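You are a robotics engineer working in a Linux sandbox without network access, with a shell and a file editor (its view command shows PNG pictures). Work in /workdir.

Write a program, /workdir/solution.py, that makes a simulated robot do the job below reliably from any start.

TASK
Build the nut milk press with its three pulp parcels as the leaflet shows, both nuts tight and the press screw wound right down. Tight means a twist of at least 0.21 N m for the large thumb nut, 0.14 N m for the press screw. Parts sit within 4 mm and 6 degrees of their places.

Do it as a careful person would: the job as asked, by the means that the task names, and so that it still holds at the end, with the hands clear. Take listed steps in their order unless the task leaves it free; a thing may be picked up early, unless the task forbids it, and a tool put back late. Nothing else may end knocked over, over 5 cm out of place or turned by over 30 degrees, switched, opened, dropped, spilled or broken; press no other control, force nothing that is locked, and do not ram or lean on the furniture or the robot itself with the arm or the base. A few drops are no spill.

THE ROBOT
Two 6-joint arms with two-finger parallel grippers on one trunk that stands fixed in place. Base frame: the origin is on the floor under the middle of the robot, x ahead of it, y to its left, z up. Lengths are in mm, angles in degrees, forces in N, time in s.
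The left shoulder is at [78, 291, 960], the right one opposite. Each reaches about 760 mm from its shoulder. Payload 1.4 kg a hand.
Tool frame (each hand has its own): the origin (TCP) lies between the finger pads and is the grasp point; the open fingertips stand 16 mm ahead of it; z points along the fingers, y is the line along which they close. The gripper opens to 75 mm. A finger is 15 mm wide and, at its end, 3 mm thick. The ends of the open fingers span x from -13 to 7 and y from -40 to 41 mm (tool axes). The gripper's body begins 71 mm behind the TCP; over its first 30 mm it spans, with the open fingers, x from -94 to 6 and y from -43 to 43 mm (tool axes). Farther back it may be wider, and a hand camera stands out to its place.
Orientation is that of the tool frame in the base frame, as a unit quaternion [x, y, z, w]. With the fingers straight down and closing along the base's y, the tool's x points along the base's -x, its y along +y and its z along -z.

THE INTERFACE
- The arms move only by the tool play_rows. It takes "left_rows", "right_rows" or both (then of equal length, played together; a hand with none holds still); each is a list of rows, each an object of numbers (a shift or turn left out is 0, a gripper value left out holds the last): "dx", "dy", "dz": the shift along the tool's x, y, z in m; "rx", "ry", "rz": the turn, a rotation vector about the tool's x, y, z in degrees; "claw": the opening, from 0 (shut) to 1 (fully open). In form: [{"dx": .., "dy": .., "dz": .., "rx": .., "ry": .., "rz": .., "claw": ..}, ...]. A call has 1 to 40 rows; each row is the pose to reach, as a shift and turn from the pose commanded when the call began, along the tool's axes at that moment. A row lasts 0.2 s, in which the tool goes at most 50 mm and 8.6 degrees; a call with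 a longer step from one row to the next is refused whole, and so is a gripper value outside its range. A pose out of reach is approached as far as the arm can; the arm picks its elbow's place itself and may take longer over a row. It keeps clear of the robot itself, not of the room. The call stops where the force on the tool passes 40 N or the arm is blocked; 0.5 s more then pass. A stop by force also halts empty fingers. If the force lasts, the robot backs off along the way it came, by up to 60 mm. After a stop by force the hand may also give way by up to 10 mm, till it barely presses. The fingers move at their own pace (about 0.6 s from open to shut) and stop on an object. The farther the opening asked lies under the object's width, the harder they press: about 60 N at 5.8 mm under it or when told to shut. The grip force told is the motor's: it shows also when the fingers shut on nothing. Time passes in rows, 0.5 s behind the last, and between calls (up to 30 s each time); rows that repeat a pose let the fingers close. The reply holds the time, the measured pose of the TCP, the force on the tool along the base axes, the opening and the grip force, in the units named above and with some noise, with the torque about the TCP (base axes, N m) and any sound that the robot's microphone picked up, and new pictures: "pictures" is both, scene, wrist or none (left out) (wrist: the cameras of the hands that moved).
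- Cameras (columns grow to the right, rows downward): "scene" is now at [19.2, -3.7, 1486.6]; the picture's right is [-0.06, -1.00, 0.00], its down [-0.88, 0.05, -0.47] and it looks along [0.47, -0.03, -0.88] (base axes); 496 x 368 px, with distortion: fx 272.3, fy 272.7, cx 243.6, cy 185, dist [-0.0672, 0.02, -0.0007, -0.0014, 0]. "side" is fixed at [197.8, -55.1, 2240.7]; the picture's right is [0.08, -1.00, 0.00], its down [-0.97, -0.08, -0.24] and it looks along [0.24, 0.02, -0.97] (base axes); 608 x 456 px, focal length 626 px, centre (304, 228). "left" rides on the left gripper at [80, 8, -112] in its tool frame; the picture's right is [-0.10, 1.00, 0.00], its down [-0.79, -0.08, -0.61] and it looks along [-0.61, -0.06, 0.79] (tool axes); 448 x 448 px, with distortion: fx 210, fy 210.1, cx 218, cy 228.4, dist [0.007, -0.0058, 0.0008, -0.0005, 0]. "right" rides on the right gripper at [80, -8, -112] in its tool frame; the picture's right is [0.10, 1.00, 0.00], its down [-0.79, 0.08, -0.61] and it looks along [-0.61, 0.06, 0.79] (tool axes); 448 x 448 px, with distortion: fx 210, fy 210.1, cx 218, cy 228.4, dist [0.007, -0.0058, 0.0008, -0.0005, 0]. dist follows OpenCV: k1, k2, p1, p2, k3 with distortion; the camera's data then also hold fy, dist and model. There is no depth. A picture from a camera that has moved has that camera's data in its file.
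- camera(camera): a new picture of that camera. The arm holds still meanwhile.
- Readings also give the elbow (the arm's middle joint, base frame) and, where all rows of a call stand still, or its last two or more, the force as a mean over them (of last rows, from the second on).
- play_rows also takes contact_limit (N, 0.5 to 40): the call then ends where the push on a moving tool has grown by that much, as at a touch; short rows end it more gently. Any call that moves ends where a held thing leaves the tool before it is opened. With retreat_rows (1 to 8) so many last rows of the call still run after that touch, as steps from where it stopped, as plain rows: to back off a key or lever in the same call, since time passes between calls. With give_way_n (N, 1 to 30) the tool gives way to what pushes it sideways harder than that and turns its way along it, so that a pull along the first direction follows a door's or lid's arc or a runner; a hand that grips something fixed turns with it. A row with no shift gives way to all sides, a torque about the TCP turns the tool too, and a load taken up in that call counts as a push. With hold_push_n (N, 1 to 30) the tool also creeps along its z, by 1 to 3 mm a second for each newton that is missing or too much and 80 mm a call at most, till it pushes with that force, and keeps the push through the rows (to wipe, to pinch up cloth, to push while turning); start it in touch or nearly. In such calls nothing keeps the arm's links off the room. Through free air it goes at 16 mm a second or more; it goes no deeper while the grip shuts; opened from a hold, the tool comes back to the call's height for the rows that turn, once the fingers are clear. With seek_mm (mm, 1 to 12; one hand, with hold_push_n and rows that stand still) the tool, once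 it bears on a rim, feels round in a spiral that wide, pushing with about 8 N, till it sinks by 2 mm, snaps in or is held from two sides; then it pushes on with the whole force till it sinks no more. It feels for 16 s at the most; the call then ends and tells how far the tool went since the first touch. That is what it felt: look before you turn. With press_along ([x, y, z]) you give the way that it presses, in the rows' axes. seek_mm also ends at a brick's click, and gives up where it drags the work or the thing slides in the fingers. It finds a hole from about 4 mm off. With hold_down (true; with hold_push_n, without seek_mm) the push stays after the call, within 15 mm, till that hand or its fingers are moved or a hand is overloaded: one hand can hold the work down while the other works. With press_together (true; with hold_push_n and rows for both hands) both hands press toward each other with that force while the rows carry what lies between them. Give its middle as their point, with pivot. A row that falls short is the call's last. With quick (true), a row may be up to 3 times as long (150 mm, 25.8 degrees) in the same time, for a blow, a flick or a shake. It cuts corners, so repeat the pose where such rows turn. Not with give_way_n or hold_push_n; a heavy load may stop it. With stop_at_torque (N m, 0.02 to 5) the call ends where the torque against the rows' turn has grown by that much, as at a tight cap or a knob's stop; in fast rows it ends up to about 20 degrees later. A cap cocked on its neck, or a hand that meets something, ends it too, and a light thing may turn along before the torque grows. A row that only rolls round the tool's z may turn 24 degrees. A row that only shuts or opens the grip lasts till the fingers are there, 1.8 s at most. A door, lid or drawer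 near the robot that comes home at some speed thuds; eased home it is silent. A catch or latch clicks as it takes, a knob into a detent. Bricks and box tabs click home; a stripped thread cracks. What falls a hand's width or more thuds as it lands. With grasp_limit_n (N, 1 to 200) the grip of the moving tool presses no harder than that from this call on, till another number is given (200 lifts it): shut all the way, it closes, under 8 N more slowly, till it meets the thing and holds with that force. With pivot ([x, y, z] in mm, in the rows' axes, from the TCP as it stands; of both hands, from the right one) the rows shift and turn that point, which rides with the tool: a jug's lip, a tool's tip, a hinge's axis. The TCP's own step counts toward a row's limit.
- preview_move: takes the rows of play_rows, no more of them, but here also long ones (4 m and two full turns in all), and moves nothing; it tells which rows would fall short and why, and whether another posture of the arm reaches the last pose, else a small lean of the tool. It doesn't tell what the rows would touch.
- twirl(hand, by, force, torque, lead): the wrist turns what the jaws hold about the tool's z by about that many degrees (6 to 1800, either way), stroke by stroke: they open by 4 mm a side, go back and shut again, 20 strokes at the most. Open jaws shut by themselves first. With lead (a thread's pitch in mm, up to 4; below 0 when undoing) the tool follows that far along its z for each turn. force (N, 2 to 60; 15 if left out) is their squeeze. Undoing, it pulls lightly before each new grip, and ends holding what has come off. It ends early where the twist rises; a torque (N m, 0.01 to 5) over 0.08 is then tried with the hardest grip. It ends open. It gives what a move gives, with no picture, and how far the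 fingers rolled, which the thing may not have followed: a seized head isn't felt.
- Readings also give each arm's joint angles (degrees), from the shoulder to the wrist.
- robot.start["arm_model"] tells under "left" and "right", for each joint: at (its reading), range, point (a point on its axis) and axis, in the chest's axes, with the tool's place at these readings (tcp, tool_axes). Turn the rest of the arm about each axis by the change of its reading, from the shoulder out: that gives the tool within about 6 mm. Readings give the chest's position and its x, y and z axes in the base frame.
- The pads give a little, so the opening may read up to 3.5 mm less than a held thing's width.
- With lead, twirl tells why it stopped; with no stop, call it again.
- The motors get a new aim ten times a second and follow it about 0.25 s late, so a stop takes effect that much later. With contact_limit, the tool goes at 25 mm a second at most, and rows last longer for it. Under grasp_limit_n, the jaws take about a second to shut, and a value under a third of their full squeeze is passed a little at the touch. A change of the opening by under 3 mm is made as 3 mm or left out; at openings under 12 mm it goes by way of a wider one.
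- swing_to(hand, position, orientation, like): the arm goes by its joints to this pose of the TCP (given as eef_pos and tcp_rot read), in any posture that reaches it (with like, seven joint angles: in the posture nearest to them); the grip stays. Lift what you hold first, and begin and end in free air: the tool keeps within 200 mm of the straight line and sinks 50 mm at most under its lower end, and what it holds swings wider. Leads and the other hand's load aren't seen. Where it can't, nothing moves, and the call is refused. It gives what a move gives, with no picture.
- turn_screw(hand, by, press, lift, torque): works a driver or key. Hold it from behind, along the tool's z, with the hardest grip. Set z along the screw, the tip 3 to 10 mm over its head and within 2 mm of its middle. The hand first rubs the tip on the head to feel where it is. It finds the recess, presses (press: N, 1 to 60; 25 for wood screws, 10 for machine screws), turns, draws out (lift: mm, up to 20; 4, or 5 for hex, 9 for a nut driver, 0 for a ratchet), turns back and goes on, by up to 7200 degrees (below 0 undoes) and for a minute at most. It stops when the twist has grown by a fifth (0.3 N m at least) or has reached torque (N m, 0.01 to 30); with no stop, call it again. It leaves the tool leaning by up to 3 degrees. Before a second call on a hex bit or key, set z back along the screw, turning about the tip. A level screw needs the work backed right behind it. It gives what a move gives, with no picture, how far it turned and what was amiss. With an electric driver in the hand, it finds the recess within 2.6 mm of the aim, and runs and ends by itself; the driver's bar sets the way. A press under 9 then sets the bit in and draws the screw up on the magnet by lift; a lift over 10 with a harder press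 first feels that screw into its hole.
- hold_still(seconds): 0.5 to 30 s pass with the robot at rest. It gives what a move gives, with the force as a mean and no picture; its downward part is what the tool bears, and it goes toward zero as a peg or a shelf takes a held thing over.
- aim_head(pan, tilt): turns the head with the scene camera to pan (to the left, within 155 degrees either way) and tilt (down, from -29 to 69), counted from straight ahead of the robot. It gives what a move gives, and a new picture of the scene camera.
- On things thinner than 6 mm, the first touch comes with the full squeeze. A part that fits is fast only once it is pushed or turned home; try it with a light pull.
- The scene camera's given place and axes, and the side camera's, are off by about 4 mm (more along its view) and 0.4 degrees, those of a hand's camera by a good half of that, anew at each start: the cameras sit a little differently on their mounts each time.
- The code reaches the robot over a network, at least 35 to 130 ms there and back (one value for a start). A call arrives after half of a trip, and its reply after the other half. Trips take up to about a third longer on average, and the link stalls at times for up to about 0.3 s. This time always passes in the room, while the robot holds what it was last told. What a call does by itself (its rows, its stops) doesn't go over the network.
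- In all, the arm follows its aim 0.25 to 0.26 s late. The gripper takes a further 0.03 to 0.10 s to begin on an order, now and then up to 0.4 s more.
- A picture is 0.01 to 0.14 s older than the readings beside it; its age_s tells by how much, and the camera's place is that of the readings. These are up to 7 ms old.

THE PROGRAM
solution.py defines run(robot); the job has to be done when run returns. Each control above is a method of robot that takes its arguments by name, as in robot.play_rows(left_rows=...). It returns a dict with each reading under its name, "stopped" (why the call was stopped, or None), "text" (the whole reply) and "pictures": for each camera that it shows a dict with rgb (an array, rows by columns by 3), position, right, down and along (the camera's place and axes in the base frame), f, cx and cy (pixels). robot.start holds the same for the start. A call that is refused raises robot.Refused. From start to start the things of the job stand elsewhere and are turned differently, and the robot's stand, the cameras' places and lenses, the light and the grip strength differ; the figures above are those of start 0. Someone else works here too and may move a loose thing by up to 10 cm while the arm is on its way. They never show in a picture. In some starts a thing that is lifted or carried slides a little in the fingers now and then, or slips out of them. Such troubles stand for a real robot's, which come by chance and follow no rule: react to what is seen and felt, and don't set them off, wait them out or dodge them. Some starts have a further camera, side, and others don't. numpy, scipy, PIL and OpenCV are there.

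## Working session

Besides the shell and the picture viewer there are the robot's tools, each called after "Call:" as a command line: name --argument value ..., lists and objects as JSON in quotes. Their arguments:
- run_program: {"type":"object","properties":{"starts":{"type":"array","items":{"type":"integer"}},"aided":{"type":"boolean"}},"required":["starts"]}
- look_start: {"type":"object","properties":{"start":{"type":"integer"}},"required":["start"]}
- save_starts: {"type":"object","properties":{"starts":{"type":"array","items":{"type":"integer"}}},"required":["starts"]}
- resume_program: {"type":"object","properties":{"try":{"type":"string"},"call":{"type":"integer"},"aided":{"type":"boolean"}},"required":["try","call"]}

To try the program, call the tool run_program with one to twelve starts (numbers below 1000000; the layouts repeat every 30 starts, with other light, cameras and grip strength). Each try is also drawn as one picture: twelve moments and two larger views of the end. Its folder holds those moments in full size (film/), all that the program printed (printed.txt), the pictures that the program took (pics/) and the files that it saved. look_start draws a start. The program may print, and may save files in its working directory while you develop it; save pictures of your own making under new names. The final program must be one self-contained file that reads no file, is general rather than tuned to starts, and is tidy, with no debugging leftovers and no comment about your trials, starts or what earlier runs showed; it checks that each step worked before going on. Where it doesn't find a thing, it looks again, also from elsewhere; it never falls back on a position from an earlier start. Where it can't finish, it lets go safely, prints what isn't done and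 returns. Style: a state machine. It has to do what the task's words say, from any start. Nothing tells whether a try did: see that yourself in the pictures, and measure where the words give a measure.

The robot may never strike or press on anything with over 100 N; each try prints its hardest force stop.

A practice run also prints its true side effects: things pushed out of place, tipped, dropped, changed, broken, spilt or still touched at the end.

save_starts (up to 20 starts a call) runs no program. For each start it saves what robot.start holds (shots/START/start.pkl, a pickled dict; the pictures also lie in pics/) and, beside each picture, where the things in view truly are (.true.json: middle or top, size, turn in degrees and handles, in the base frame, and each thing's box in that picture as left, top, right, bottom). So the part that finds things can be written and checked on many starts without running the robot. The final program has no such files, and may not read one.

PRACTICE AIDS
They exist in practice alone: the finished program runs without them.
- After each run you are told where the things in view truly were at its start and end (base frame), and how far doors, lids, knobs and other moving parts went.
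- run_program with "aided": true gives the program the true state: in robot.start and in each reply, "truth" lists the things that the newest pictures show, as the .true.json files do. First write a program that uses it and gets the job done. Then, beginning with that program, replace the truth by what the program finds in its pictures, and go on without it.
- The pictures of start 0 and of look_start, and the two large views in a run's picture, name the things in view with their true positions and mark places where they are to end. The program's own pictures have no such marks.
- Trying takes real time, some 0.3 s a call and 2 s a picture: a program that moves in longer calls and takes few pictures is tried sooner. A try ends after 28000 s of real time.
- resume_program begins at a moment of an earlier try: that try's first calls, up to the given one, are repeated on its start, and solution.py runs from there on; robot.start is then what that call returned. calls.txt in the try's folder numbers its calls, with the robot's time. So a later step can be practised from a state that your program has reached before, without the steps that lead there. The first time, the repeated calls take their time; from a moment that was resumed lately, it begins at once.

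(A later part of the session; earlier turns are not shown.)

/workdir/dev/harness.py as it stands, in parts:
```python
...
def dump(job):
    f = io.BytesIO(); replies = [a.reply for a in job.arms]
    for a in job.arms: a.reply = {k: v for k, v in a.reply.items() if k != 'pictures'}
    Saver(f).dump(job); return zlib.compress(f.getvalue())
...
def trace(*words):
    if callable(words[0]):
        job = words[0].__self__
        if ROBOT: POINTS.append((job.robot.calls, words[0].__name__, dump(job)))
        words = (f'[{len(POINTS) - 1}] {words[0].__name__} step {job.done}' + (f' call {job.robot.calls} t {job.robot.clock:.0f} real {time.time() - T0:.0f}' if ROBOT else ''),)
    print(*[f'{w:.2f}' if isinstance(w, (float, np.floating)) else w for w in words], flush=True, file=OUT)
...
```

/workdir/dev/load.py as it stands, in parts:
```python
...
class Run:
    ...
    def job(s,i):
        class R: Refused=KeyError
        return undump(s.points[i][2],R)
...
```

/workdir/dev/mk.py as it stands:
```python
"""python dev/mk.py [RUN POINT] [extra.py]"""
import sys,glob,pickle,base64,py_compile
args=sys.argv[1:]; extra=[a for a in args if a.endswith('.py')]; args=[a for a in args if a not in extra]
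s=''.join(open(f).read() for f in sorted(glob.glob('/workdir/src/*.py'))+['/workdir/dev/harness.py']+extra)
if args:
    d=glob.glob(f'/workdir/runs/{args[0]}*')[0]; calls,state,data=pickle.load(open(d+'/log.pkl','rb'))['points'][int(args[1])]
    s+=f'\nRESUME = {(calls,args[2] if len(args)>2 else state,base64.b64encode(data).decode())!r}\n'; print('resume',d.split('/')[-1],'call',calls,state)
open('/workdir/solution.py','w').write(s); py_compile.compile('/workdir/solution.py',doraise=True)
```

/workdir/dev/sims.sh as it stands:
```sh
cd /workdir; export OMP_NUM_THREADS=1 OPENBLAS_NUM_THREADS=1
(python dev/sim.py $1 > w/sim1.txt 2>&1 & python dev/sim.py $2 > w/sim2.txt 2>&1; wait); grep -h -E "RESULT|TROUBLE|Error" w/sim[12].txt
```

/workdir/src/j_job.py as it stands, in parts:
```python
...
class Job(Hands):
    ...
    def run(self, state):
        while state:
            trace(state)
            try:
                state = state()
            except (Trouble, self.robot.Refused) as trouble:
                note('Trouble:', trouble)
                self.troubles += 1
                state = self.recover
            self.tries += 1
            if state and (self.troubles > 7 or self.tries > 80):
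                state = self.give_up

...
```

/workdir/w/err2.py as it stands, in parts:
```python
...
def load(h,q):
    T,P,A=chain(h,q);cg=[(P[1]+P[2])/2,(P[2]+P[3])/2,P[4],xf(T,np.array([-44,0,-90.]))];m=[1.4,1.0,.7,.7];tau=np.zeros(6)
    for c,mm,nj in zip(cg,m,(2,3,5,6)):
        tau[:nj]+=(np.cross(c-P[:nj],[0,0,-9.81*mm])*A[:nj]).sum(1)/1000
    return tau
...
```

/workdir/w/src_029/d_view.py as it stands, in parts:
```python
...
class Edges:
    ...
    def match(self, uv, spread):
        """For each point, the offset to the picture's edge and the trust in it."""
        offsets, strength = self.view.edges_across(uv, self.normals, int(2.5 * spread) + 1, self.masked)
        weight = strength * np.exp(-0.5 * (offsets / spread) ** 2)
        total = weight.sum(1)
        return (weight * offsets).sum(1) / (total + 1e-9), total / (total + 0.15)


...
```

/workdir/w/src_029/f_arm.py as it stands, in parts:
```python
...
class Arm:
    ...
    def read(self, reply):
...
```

Call:
run_program --starts '[139,109,49,79]' --aided true

```text
start 139: the program ran to its end; ended at 101 s after 59 calls; force stops 0; side effects: none; picture: runs/030_start139/film.png
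truly, at the start (base frame, mm): press base middle [555.0, 152.0, 846.0], turned -94.0 degrees; catch cup middle [342.0, 253.0, 758.0], turned 101.0 degrees; brass sieve middle [337.0, -2.0, 752.0], turned 7.0 degrees; drip pan middle [608.0, -67.0, 748.0], turned -91.0 degrees; short drain rack middle [777.0, -214.0, 745.0], turned 85.0 degrees; pulp parcel middle [444.0, -25.0, 748.0], turned -6.0 degrees; long press rack middle [412.0, 419.0, 744.0], turned -86.0 degrees; pulp parcel middle [442.0, -119.0, 748.0], turned 0.0 degrees; long press rack middle [527.0, 415.0, 744.0], turned -83.0 degrees; pulp parcel middle [534.0, -193.0, 748.0], turned 7.0 degrees; pressing board middle [706.0, 466.0, 748.0], turned -23.0 degrees; red thrust block middle [350.0, -97.0, 748.0], turned -83.0 degrees; green cross bar middle [342.0, 431.0, 747.0], turned -91.0 degrees; steel collar middle [649.0, -293.0, 744.0], turned 39.0 degrees; steel collar middle [481.0, -299.0, 744.0], turned 146.0 degrees; large thumb nut middle [404.0, -239.0, 747.0], turned -133.0 degrees
truly, at the end (base frame, mm): press base middle [555.0, 152.0, 846.0], turned -94.0 degrees; catch cup middle [342.0, 253.0, 758.0], turned 101.0 degrees; brass sieve middle [337.0, -2.0, 752.0], turned 7.0 degrees; drip pan middle [608.0, -67.0, 748.0], turned -91.0 degrees; short drain rack middle [698.0, -215.0, 745.0], turned 85.0 degrees; pulp parcel middle [444.0, -25.0, 748.0], turned -6.0 degrees; long press rack middle [412.0, 419.0, 744.0], turned -86.0 degrees; pulp parcel middle [442.0, -119.0, 748.0], turned 0.0 degrees; long press rack middle [527.0, 415.0, 744.0], turned -83.0 degrees; pulp parcel middle [534.0, -193.0, 748.0], turned 7.0 degrees; pressing board middle [706.0, 466.0, 748.0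], turned -23.0 degrees; red thrust block middle [350.0, -97.0, 748.0], turned -83.0 degrees; green cross bar middle [342.0, 431.0, 747.0], turned -91.0 degrees; steel collar middle [649.0, -293.0, 744.0], turned 39.0 degrees; steel collar middle [481.0, -299.0, 744.0], turned 146.0 degrees; large thumb nut middle [404.0, -239.0, 747.0], turned -133.0 degrees
<59> at [ 705.2 -224.4]
END 0

start 109: the program ran to its end; ended at 102 s after 59 calls; force stops 0; side effects: none; picture: runs/030_start109/film.png
truly, at the start (base frame, mm): press base middle [555.0, 152.0, 846.0], turned -94.0 degrees; catch cup middle [342.0, 253.0, 758.0], turned 101.0 degrees; brass sieve middle [337.0, -2.0, 752.0], turned 7.0 degrees; drip pan middle [608.0, -67.0, 748.0], turned -91.0 degrees; short drain rack middle [777.0, -213.0, 745.0], turned 85.0 degrees; pulp parcel middle [444.0, -25.0, 748.0], turned -6.0 degrees; long press rack middle [412.0, 420.0, 744.0], turned -86.0 degrees; pulp parcel middle [442.0, -119.0, 748.0], turned 0.0 degrees; long press rack middle [527.0, 415.0, 744.0], turned -83.0 degrees; pulp parcel middle [534.0, -193.0, 748.0], turned 7.0 degrees; pressing board middle [706.0, 466.0, 748.0], turned -23.0 degrees; red thrust block middle [350.0, -97.0, 748.0], turned -83.0 degrees; green cross bar middle [342.0, 432.0, 747.0], turned -91.0 degrees; steel collar middle [649.0, -293.0, 744.0], turned 39.0 degrees; steel collar middle [482.0, -299.0, 744.0], turned 146.0 degrees; large thumb nut middle [404.0, -239.0, 747.0], turned -133.0 degrees
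truly, at the end (base frame, mm): press base middle [555.0, 152.0, 846.0], turned -94.0 degrees; catch cup middle [342.0, 253.0, 758.0], turned 101.0 degrees; brass sieve middle [337.0, -2.0, 752.0], turned 7.0 degrees; drip pan middle [608.0, -67.0, 748.0], turned -91.0 degrees; short drain rack middle [702.0, -224.0, 745.0], turned 76.0 degrees; pulp parcel middle [444.0, -25.0, 748.0], turned -6.0 degrees; long press rack middle [412.0, 420.0, 744.0], turned -86.0 degrees; pulp parcel middle [442.0, -119.0, 748.0], turned 0.0 degrees; long press rack middle [527.0, 415.0, 744.0], turned -83.0 degrees; pulp parcel middle [534.0, -193.0, 748.0], turned 7.0 degrees; pressing board middle [706.0, 466.0, 748.0], turned -23.0 degrees; red thrust block middle [350.0, -97.0, 748.0], turned -83.0 degrees; green cross bar middle [342.0, 432.0, 747.0], turned -91.0 degrees; steel collar middle [649.0, -293.0, 744.0], turned 39.0 degrees; steel collar middle [482.0, -299.0, 744.0], turned 146.0 degrees; large thumb nut middle [404.0, -239.0, 747.0], turned -133.0 degrees
<59> at [ 702.2 -220.5]
END 0

start 49: the program ran to its end; ended at 104 s after 59 calls; force stops 0; side effects: none; picture: runs/030_start49/film.png
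truly, at the start (base frame, mm): press base middle [555.0, 152.0, 846.0], turned -94.0 degrees; catch cup middle [342.0, 253.0, 758.0], turned 101.0 degrees; brass sieve middle [337.0, -2.0, 752.0], turned 7.0 degrees; drip pan middle [608.0, -67.0, 748.0], turned -91.0 degrees; short drain rack middle [777.0, -214.0, 745.0], turned 85.0 degrees; pulp parcel middle [444.0, -25.0, 748.0], turned -6.0 degrees; long press rack middle [412.0, 419.0, 744.0], turned -86.0 degrees; pulp parcel middle [442.0, -119.0, 748.0], turned 0.0 degrees; long press rack middle [527.0, 415.0, 744.0], turned -83.0 degrees; pulp parcel middle [534.0, -193.0, 748.0], turned 7.0 degrees; pressing board middle [706.0, 466.0, 748.0], turned -23.0 degrees; red thrust block middle [350.0, -97.0, 748.0], turned -83.0 degrees; green cross bar middle [342.0, 431.0, 747.0], turned -91.0 degrees; steel collar middle [649.0, -293.0, 744.0], turned 39.0 degrees; steel collar middle [481.0, -299.0, 744.0], turned 146.0 degrees; large thumb nut middle [404.0, -239.0, 747.0], turned -133.0 degrees
truly, at the end (base frame, mm): press base middle [555.0, 152.0, 846.0], turned -94.0 degrees; catch cup middle [342.0, 253.0, 758.0], turned 101.0 degrees; brass sieve middle [337.0, -2.0, 752.0], turned 7.0 degrees; drip pan middle [608.0, -67.0, 748.0], turned -91.0 degrees; short drain rack middle [715.0, -224.0, 745.0], turned 71.0 degrees; pulp parcel middle [444.0, -25.0, 748.0], turned -6.0 degrees; long press rack middle [412.0, 419.0, 744.0], turned -86.0 degrees; pulp parcel middle [442.0, -119.0, 748.0], turned 0.0 degrees; long press rack middle [527.0, 415.0, 744.0], turned -83.0 degrees; pulp parcel middle [534.0, -193.0, 748.0], turned 7.0 degrees; pressing board middle [706.0, 466.0, 748.0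], turned -23.0 degrees; red thrust block middle [350.0, -97.0, 748.0], turned -83.0 degrees; green cross bar middle [342.0, 431.0, 747.0], turned -91.0 degrees; steel collar middle [649.0, -293.0, 744.0], turned 39.0 degrees; steel collar middle [481.0, -299.0, 744.0], turned 146.0 degrees; large thumb nut middle [404.0, -239.0, 747.0], turned -133.0 degrees
<59> at [ 726.5 -227.5]
END 0

start 79: the program ran to its end; ended at 105 s after 60 calls; force stops 0; side effects: none; picture: runs/030_start79/film.png
truly, at the start (base frame, mm): press base middle [555.0, 152.0, 846.0], turned -94.0 degrees; catch cup middle [342.0, 253.0, 758.0], turned 101.0 degrees; brass sieve middle [337.0, -2.0, 752.0], turned 7.0 degrees; drip pan middle [608.0, -67.0, 748.0], turned -91.0 degrees; short drain rack middle [777.0, -214.0, 745.0], turned 85.0 degrees; pulp parcel middle [444.0, -25.0, 748.0], turned -6.0 degrees; long press rack middle [412.0, 419.0, 744.0], turned -86.0 degrees; pulp parcel middle [442.0, -119.0, 748.0], turned 0.0 degrees; long press rack middle [527.0, 415.0, 744.0], turned -83.0 degrees; pulp parcel middle [534.0, -193.0, 748.0], turned 7.0 degrees; pressing board middle [706.0, 466.0, 748.0], turned -23.0 degrees; red thrust block middle [350.0, -97.0, 748.0], turned -83.0 degrees; green cross bar middle [342.0, 431.0, 747.0], turned -91.0 degrees; steel collar middle [649.0, -293.0, 744.0], turned 39.0 degrees; steel collar middle [481.0, -299.0, 744.0], turned 146.0 degrees; large thumb nut middle [404.0, -239.0, 747.0], turned -133.0 degrees
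truly, at the end (base frame, mm): press base middle [555.0, 152.0, 846.0], turned -94.0 degrees; catch cup middle [342.0, 253.0, 758.0], turned 101.0 degrees; brass sieve middle [337.0, -2.0, 752.0], turned 7.0 degrees; drip pan middle [608.0, -67.0, 748.0], turned -91.0 degrees; short drain rack middle [698.0, -220.0, 745.0], turned 81.0 degrees; pulp parcel middle [444.0, -25.0, 748.0], turned -6.0 degrees; long press rack middle [412.0, 419.0, 744.0], turned -86.0 degrees; pulp parcel middle [442.0, -119.0, 748.0], turned 0.0 degrees; long press rack middle [527.0, 415.0, 744.0], turned -83.0 degrees; pulp parcel middle [534.0, -193.0, 748.0], turned 7.0 degrees; pressing board middle [706.0, 466.0, 748.0], turned -23.0 degrees; red thrust block middle [350.0, -97.0, 748.0], turned -83.0 degrees; green cross bar middle [342.0, 431.0, 747.0], turned -91.0 degrees; steel collar middle [649.0, -293.0, 744.0], turned 39.0 degrees; steel collar middle [481.0, -299.0, 744.0], turned 146.0 degrees; large thumb nut middle [404.0, -239.0, 747.0], turned -133.0 degrees
<60> at [ 694.6 -223.3]
END 0
```

```bash
cd /workdir; export OMP_NUM_THREADS=1 OPENBLAS_NUM_THREADS=1; grep -h -E "hooked|drawn|refit" runs/030_start*/trace.txt | cut -c1-170; cat > w/mkworlds.py <<'EOF'
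exec(open('/workdir/dev/load.py').read())
for st in range(120,150):
    r=Run(glob.glob(f'/workdir/runs/02[379]_start{st}')[0].split('/')[-1])
    i=next((i for i,p in enumerate(r.points) if p[1]=='place_base'),len(r.points)-1); W=r.job(i).world
    pickle.dump(([(t.kind,t.T) for t in W.known],W.table,W.leaflet,W.near_edge,W.wall),open(f'/workdir/w/world_{st}.pkl','wb'))
EOF
python w/mkworlds.py; ls w/world_1[234]*.pkl | wc -l
```

```text
   hooked [ 777.7 -211. ] 85.06 [0.6 2.6 4.4] [  7.8  83.2  46.4 -10.2  -4.9 -88. ] tip [-49.8 -13.4  12.4] 60.00
   drawn [-84.9  -4.5   0. ] [-83.9  -7.1   0.6]
   hooked [ 783.6 -223.5] 84.69 [ 1.8 -2.2  7.1] [  2.3  84.4  45.4 -13.2  -0.2  88.8] tip [-16.5 -13.3  12.5] 62.00
   drawn [-84.7  -6.8   0. ] [-83.3  -4.9   0.5]
   hooked [ 783.7 -216.5] 85.16 [0.9 2.9 3.6] [  7.6  83.5  44.3  -7.1  -5.4 -88.2] tip [-49.8 -13.5  12.4] 58.00
   drawn [-84.9  -3.9   0. ] [-83.7  -7.5   0.4]
   hooked [ 775.5 -215.6] 84.71 [ 1.3 -0.1  5.7] [  7.9  84.   42.   -4.3  -6.4 -87.6] tip [-49.8 -13.6  12.3] 57.00
   drawn [-84.9  -3.4   0. ] [-83.3  -6.5   0.7]
30
```

```bash
cd /workdir; time bash dev/sims.sh "$(seq -s' ' 120 134)" "$(seq -s' ' 135 149)"; grep -h -E "=====|plan " w/sim[12].txt | awk '/=====/{printf "\n%s ", $2; n=0} /plan/{if(/screw/)n++; if (/screw/ && n==1) printf "SCREW-HIT %s", $0}' | grep SCREW | cut -c1-200
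```

```text
RESULT 120 done 17 actions 34 time 31
RESULT 121 done 17 actions 32 time 24
RESULT 122 done 17 actions 26 time 21
RESULT 123 done 17 actions 36 time 33
RESULT 124 done 17 actions 31 time 19
RESULT 125 done 17 actions 33 time 33
RESULT 126 done 17 actions 36 time 35
RESULT 127 done 17 actions 32 time 23
RESULT 128 done 17 actions 36 time 30
RESULT 129 done 17 actions 32 time 38
RESULT 130 done 17 actions 31 time 24
RESULT 131 done 17 actions 31 time 22
RESULT 132 done 17 actions 31 time 31
RESULT 133 done 17 actions 30 time 25
RESULT 134 done 17 actions 32 time 31
RESULT 135 done 17 actions 38 time 41
RESULT 136 done 17 actions 28 time 23
RESULT 137 done 17 actions 29 time 26
RESULT 138 done 17 actions 32 time 26
RESULT 139 done 17 actions 35 time 24
RESULT 140 done 17 actions 33 time 23
RESULT 141 done 17 actions 35 time 31
RESULT 142 done 17 actions 36 time 34
RESULT 143 done 17 actions 36 time 28
RESULT 144 done 17 actions 34 time 25
RESULT 145 done 17 actions 35 time 37
RESULT 146 done 17 actions 32 time 30
RESULT 147 done 17 actions 35 time 30
RESULT 148 done 17 actions 31 time 20
RESULT 149 done 17 actions 32 time 26
120 SCREW-HIT    fetch screw best 2.78 plan 3.40
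121 SCREW-HIT    fetch screw best 2.77 plan 2.79
122 SCREW-HIT    fetch screw best 2.77 plan 4.68
123 SCREW-HIT    fetch screw best 2.77 plan 3.56
124 SCREW-HIT    fetch screw best 2.77 plan 3.53
125 SCREW-HIT    fetch screw best 2.77 plan 3.16
126 SCREW-HIT    fetch screw best 2.77 plan 3.44
127 SCREW-HIT    fetch screw best 2.77 plan 3.25
128 SCREW-HIT    fetch screw best 2.77 plan 2.80
129 SCREW-HIT    fetch screw best 2.77 plan 3.18
130 SCREW-HIT    fetch screw best 2.74 plan 3.16
131 SCREW-HIT    fetch screw best 2.77 plan 2.86
132 SCREW-HIT    fetch screw best 2.77 plan 3.28
133 SCREW-HIT    fetch screw best 2.76 plan 3.04
134 SCREW-HIT    fetch screw best 2.77 plan 2.90
135 SCREW-HIT    fetch screw best 2.77 plan 4.07
136 SCREW-HIT    fetch screw best 2.77 plan 2.98
137 SCREW-HIT    fetch screw best 2.76 plan 2.95
138 SCREW-HIT    fetch screw best 2.77 plan 3.98
139 SCREW-HIT    fetch screw best 2.77 plan 3.56
140 SCREW-HIT    fetch screw best 2.76 plan 3.33
141 SCREW-HIT    fetch screw best 2.76 plan 3.16
142 SCREW-HIT    fetch screw best 2.77 plan 2.93
143 SCREW-HIT    fetch screw best 2.77 plan 2.86
144 SCREW-HIT    fetch screw best 2.77 plan 3.16
145 SCREW-HIT    fetch screw best 2.77 plan None
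146 SCREW-HIT    fetch screw best 2.77 plan 3.15
147 SCREW-HIT    fetch screw best 2.76 plan 3.21
148 SCREW-HIT    fetch screw best 2.76 plan 3.29
149 SCREW-HIT    fetch screw best 2.76 plan 3.78
real	7m5.355s
user	13m45.593s
sys	0m7.790s
```

```bash
cd /workdir; cat w/sim[12].txt | awk '/=====/{s=$2} /^   plan /{if(/screw|holder/) print s, $0}' | cut -c1-200; grep -A70 "===== 145" w/sim2.txt | tail -12 | cut -c1-200;  awk '/=====/{s=$2} /shift screw|DRAG screw/{print s,$0}' w/sim[12].txt; grep -v "~" runs/029_start145/trace.txt | grep -A12 "fetch screw" | cut -c1-160 | head -40
```

```text
   shift board left 42.32 tilt 45 0 0 [656.93 462.82] 57.78 [466. 154.] 60.00
   fetch board best 2.66 plan 5.14
   take tilt 0 0 0 [466. 154.] 60.00
   fetch block best 0.09 plan 8.46
   take tilt 15 0 0 [410. -84.] -45.00
   fetch bar best 2.66 plan 8.52
   take tilt 8 0 0 [340. -84.] -90.00
   fetch collar best 1.72 plan 1.73
   take tilt 0 0 0 [356.5  130.52] -30.00
   fetch collar best 1.29 plan 1.60
   take tilt 0 0 0 [354. 196.] -30.00
   fetch nut best 2.78 plan 3.10
145    shift screw left 8.79 tilt -15 0 0 [413.48 245.2 ] 30.01 [396. 168.] -30.00
   fetch screw best 3.15 plan None
   shift screw left 14.95 tilt -8 0 0 [409.4 246.8] 30.30 [424. 168.] -15.00
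   confirm screw 0.83 False 0.00
     trim [1.1] 1.13
     trim [0.9] 0.86
   at grasp [-0.2 -0.7 -0.5  0.1  0.1  0.2]
   closed 46.70 25.30
     held 0.83 0.82 0.84 0.82 [-0.1 -0.   0.2 -0.2 -0.1 -0.1]
   lifted 0.84 [-0.1 -0.2 -0.3  0.2  0.2  0.1] z 37.40
     held 0.82 0.80 0.82 0.80 [-0.1  0.   0.1  0.  -0.   0. ]
   put [-0.9  1.5 -3.8  0.1  0.1  0.1]
[114] fetch step 16 call 1389 t 2140 real 3666
   fetch screw best 3.10 plan 3.70
   take tilt 0 0 0 [422.9 169.8] -14.92
   confirm screw 0.84 False 0.00
     trim [1.2] 1.21
     trim [1.9 2.3 1. ] 0.97
   at grasp [-0.1  0.3 -0.9  0.5 -0.3 -0.1]
   closed 46.70 26.20
     held 0.81 0.74 0.81 0.75 [-0.2 -0.1  0.4 -0.5  0.  -0.1]
   lifted 0.80 [-1.6  0.2 -1.3  0.4  1.2 -0. ] z 36.11
[115] fit step 16 call 1402 t 2155 real 3686
     held 0.78 0.67 0.79 0.67 [ 0.1 -0.1 -0.1 -0.7  0.1 -0.3]
     held 0.76 0.68 0.79 0.70 [-0.1 -0.   0.1  0.3  0.2  0.4]
   hover 0.80 0.78 [ 1.7 -0.3  5.1 -0.   0.2  0.5]
```

```bash
cd /workdir; export OMP_NUM_THREADS=1 OPENBLAS_NUM_THREADS=1; python - <<'EOF'
import glob,re,numpy as np
for f in sorted(glob.glob('runs/029_start*/trace.txt')+glob.glob('runs/027_start*/trace.txt')):
    state=None; free={}; tight={}
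    for l in open(f):
        m=re.match(r'\[\d+\] (\w+) step (\d+)',l)
        if m: state,step=m.group(1),int(m.group(2))
        if 'turned' in l:
            br=re.findall(r'\[([^\]]*)\]',l); tz=float(br[2].split(',')[2]); w=l.split(); op=float(w[-2]); sq=float(w[-1])
            if sq>5 and state=='wind': free.setdefault(step,[]).append(tz)
            if sq>5 and state=='tighten': tight.setdefault(step,[]).append(tz)
    print(f[5:17],' | '.join(f'{s}: free {np.median(free[s]):.2f} n{len(free[s])} last '+' '.join('%.2f'%x for x in tight.get(s,[])[-4:]) for s in free))
EOF
grep -h "~" runs/02[79]_start*/trace.txt | grep -i -o -E "'[a-z_ ]*(sound|heard|hear)[^}]*" | sed 's/[0-9.]\+//g' | sort | uniq -c | sort -rn | head
```

```text
027_start126 14: free 0.11 n13 last 0.51 0.22 0.43 0.63 | 15: free 0.09 n13 last 0.30 0.32 0.41 0.57 | 16: free 0.11 n8 last 0.30 0.31 1.29
027_start127 14: free 0.08 n13 last 0.39 0.51 0.62 | 15: free 0.09 n13 last 0.28 0.40 0.56 | 16: free 0.10 n8 last 0.31 0.76
027_start128 
027_start129 
027_start130 14: free 0.11 n10 last 0.34 0.46 0.51 0.63 | 15: free 0.11 n13 last 0.36 0.29 0.51 0.56 | 16: free 0.09 n11 last 0.20 0.31 0.30 0.57
027_start131 
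027_start132 14: free 0.08 n13 last 0.40 0.50 0.44 0.62 | 15: free 0.11 n14 last 0.41 0.55 0.68 | 16: free 0.10 n8 last 0.26 0.31 0.31 1.38
027_start133 
027_start134 14: free 0.11 n13 last 0.35 0.49 0.64 | 15: free 0.11 n13 last 0.26 0.38 0.54 0.66 | 16: free 0.12 n8 last 0.32 0.36 1.06
027_start135 
027_start136 
027_start137 14: free 0.10 n14 last 0.12 0.37 0.53 0.61 | 15: free 0.10 n13 last 0.46 0.46 0.29 0.58 | 16: free 0.10 n8 last 0.25 0.32 0.79
029_start138 14: free 0.09 n13 last 0.33 0.52 0.65 | 15: free 0.10 n8 last 0.40 0.47 0.48 0.56 | 16: free 0.11 n10 last 0.28 0.30 0.90
029_start139 14: free 0.11 n13 last 0.38 0.54 0.66 | 15: free 0.11 n13 last 0.39 0.49 0.65 | 16: free 0.12 n8 last 0.33 0.43 1.46
029_start140 14: free 0.09 n14 last 0.39 0.49 0.60 | 15: free 0.08 n13 last 0.32 0.39 0.54 0.67 | 16: free 0.08 n8 last 0.33 0.46 1.26
029_start141 14: free 0.11 n14 last 0.47 0.59 | 15: free 0.11 n13 last 0.42 0.58 | 16: free 0.12 n8 last 0.27 0.38 0.47 1.41
029_start142 14: free 0.12 n13 last 0.40 0.56 | 15: free 0.13 n13 last 0.30 0.42 0.44 0.63 | 16: free 0.11 n10 last 0.90
029_start143 14: free 0.12 n13 last 0.40 0.48 0.58
029_start144 14: free 0.08 n14 last 0.36 0.48 0.65 0.67 | 15: free 0.08 n13 last 0.36 0.51 0.66 | 16: free 0.09 n8 last 0.27 0.35 0.46 1.46
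029_start145 14: free 0.10 n14 last 0.42 0.55 0.58 | 15: free 0.09 n13 last 0.42 0.51 0.66 | 16: free 0.10 n8 last 0.91
029_start146 14: free 0.09 n13 last 0.23 0.32 0.48 0.58 | 15: free 0.11 n14 last 0.47 0.61 0.64 | 16: free -0.06 n12 last 0.21 0.33 0.30 0.81
029_start147 
029_start148 14: free 0.11 n14 last 0.33 0.47 0.62 | 15: free 0.11 n14 last 0.35 0.43 0.55 0.68 | 16: free 0.07 n12 last 0.33 1.03
029_start149 14: free 0.09 n13 last 0.34 0.45 0.55 0.64 | 15: free 0.10 n14 last 0.30 0.44 0.62
      2 'heard': 'thud'
```

```bash
cd /workdir; export OMP_NUM_THREADS=1 OPENBLAS_NUM_THREADS=1; sed -i 's/self.troubles > 7 or self.tries > 80/self.troubles > 9 or self.tries > 90/' src/j_job.py; python dev/mk.py; python dev/lint.py | grep -v "undefined trace"; rm -rf w/src_031; cp -r src w/src_031; grep -n "OMP\|setNumThreads\|^import\|^from" solution.py | head -20
```

```text
unknown step tolist 1076
unused: ['Job', 'wake']
1:from contextlib import suppress
2:from copy import copy
3:from functools import cached_property
4:from itertools import product, takewhile
6:import cv2
7:import numpy as np
2683:import sys, pickle, time, traceback, io, zlib, base64
```

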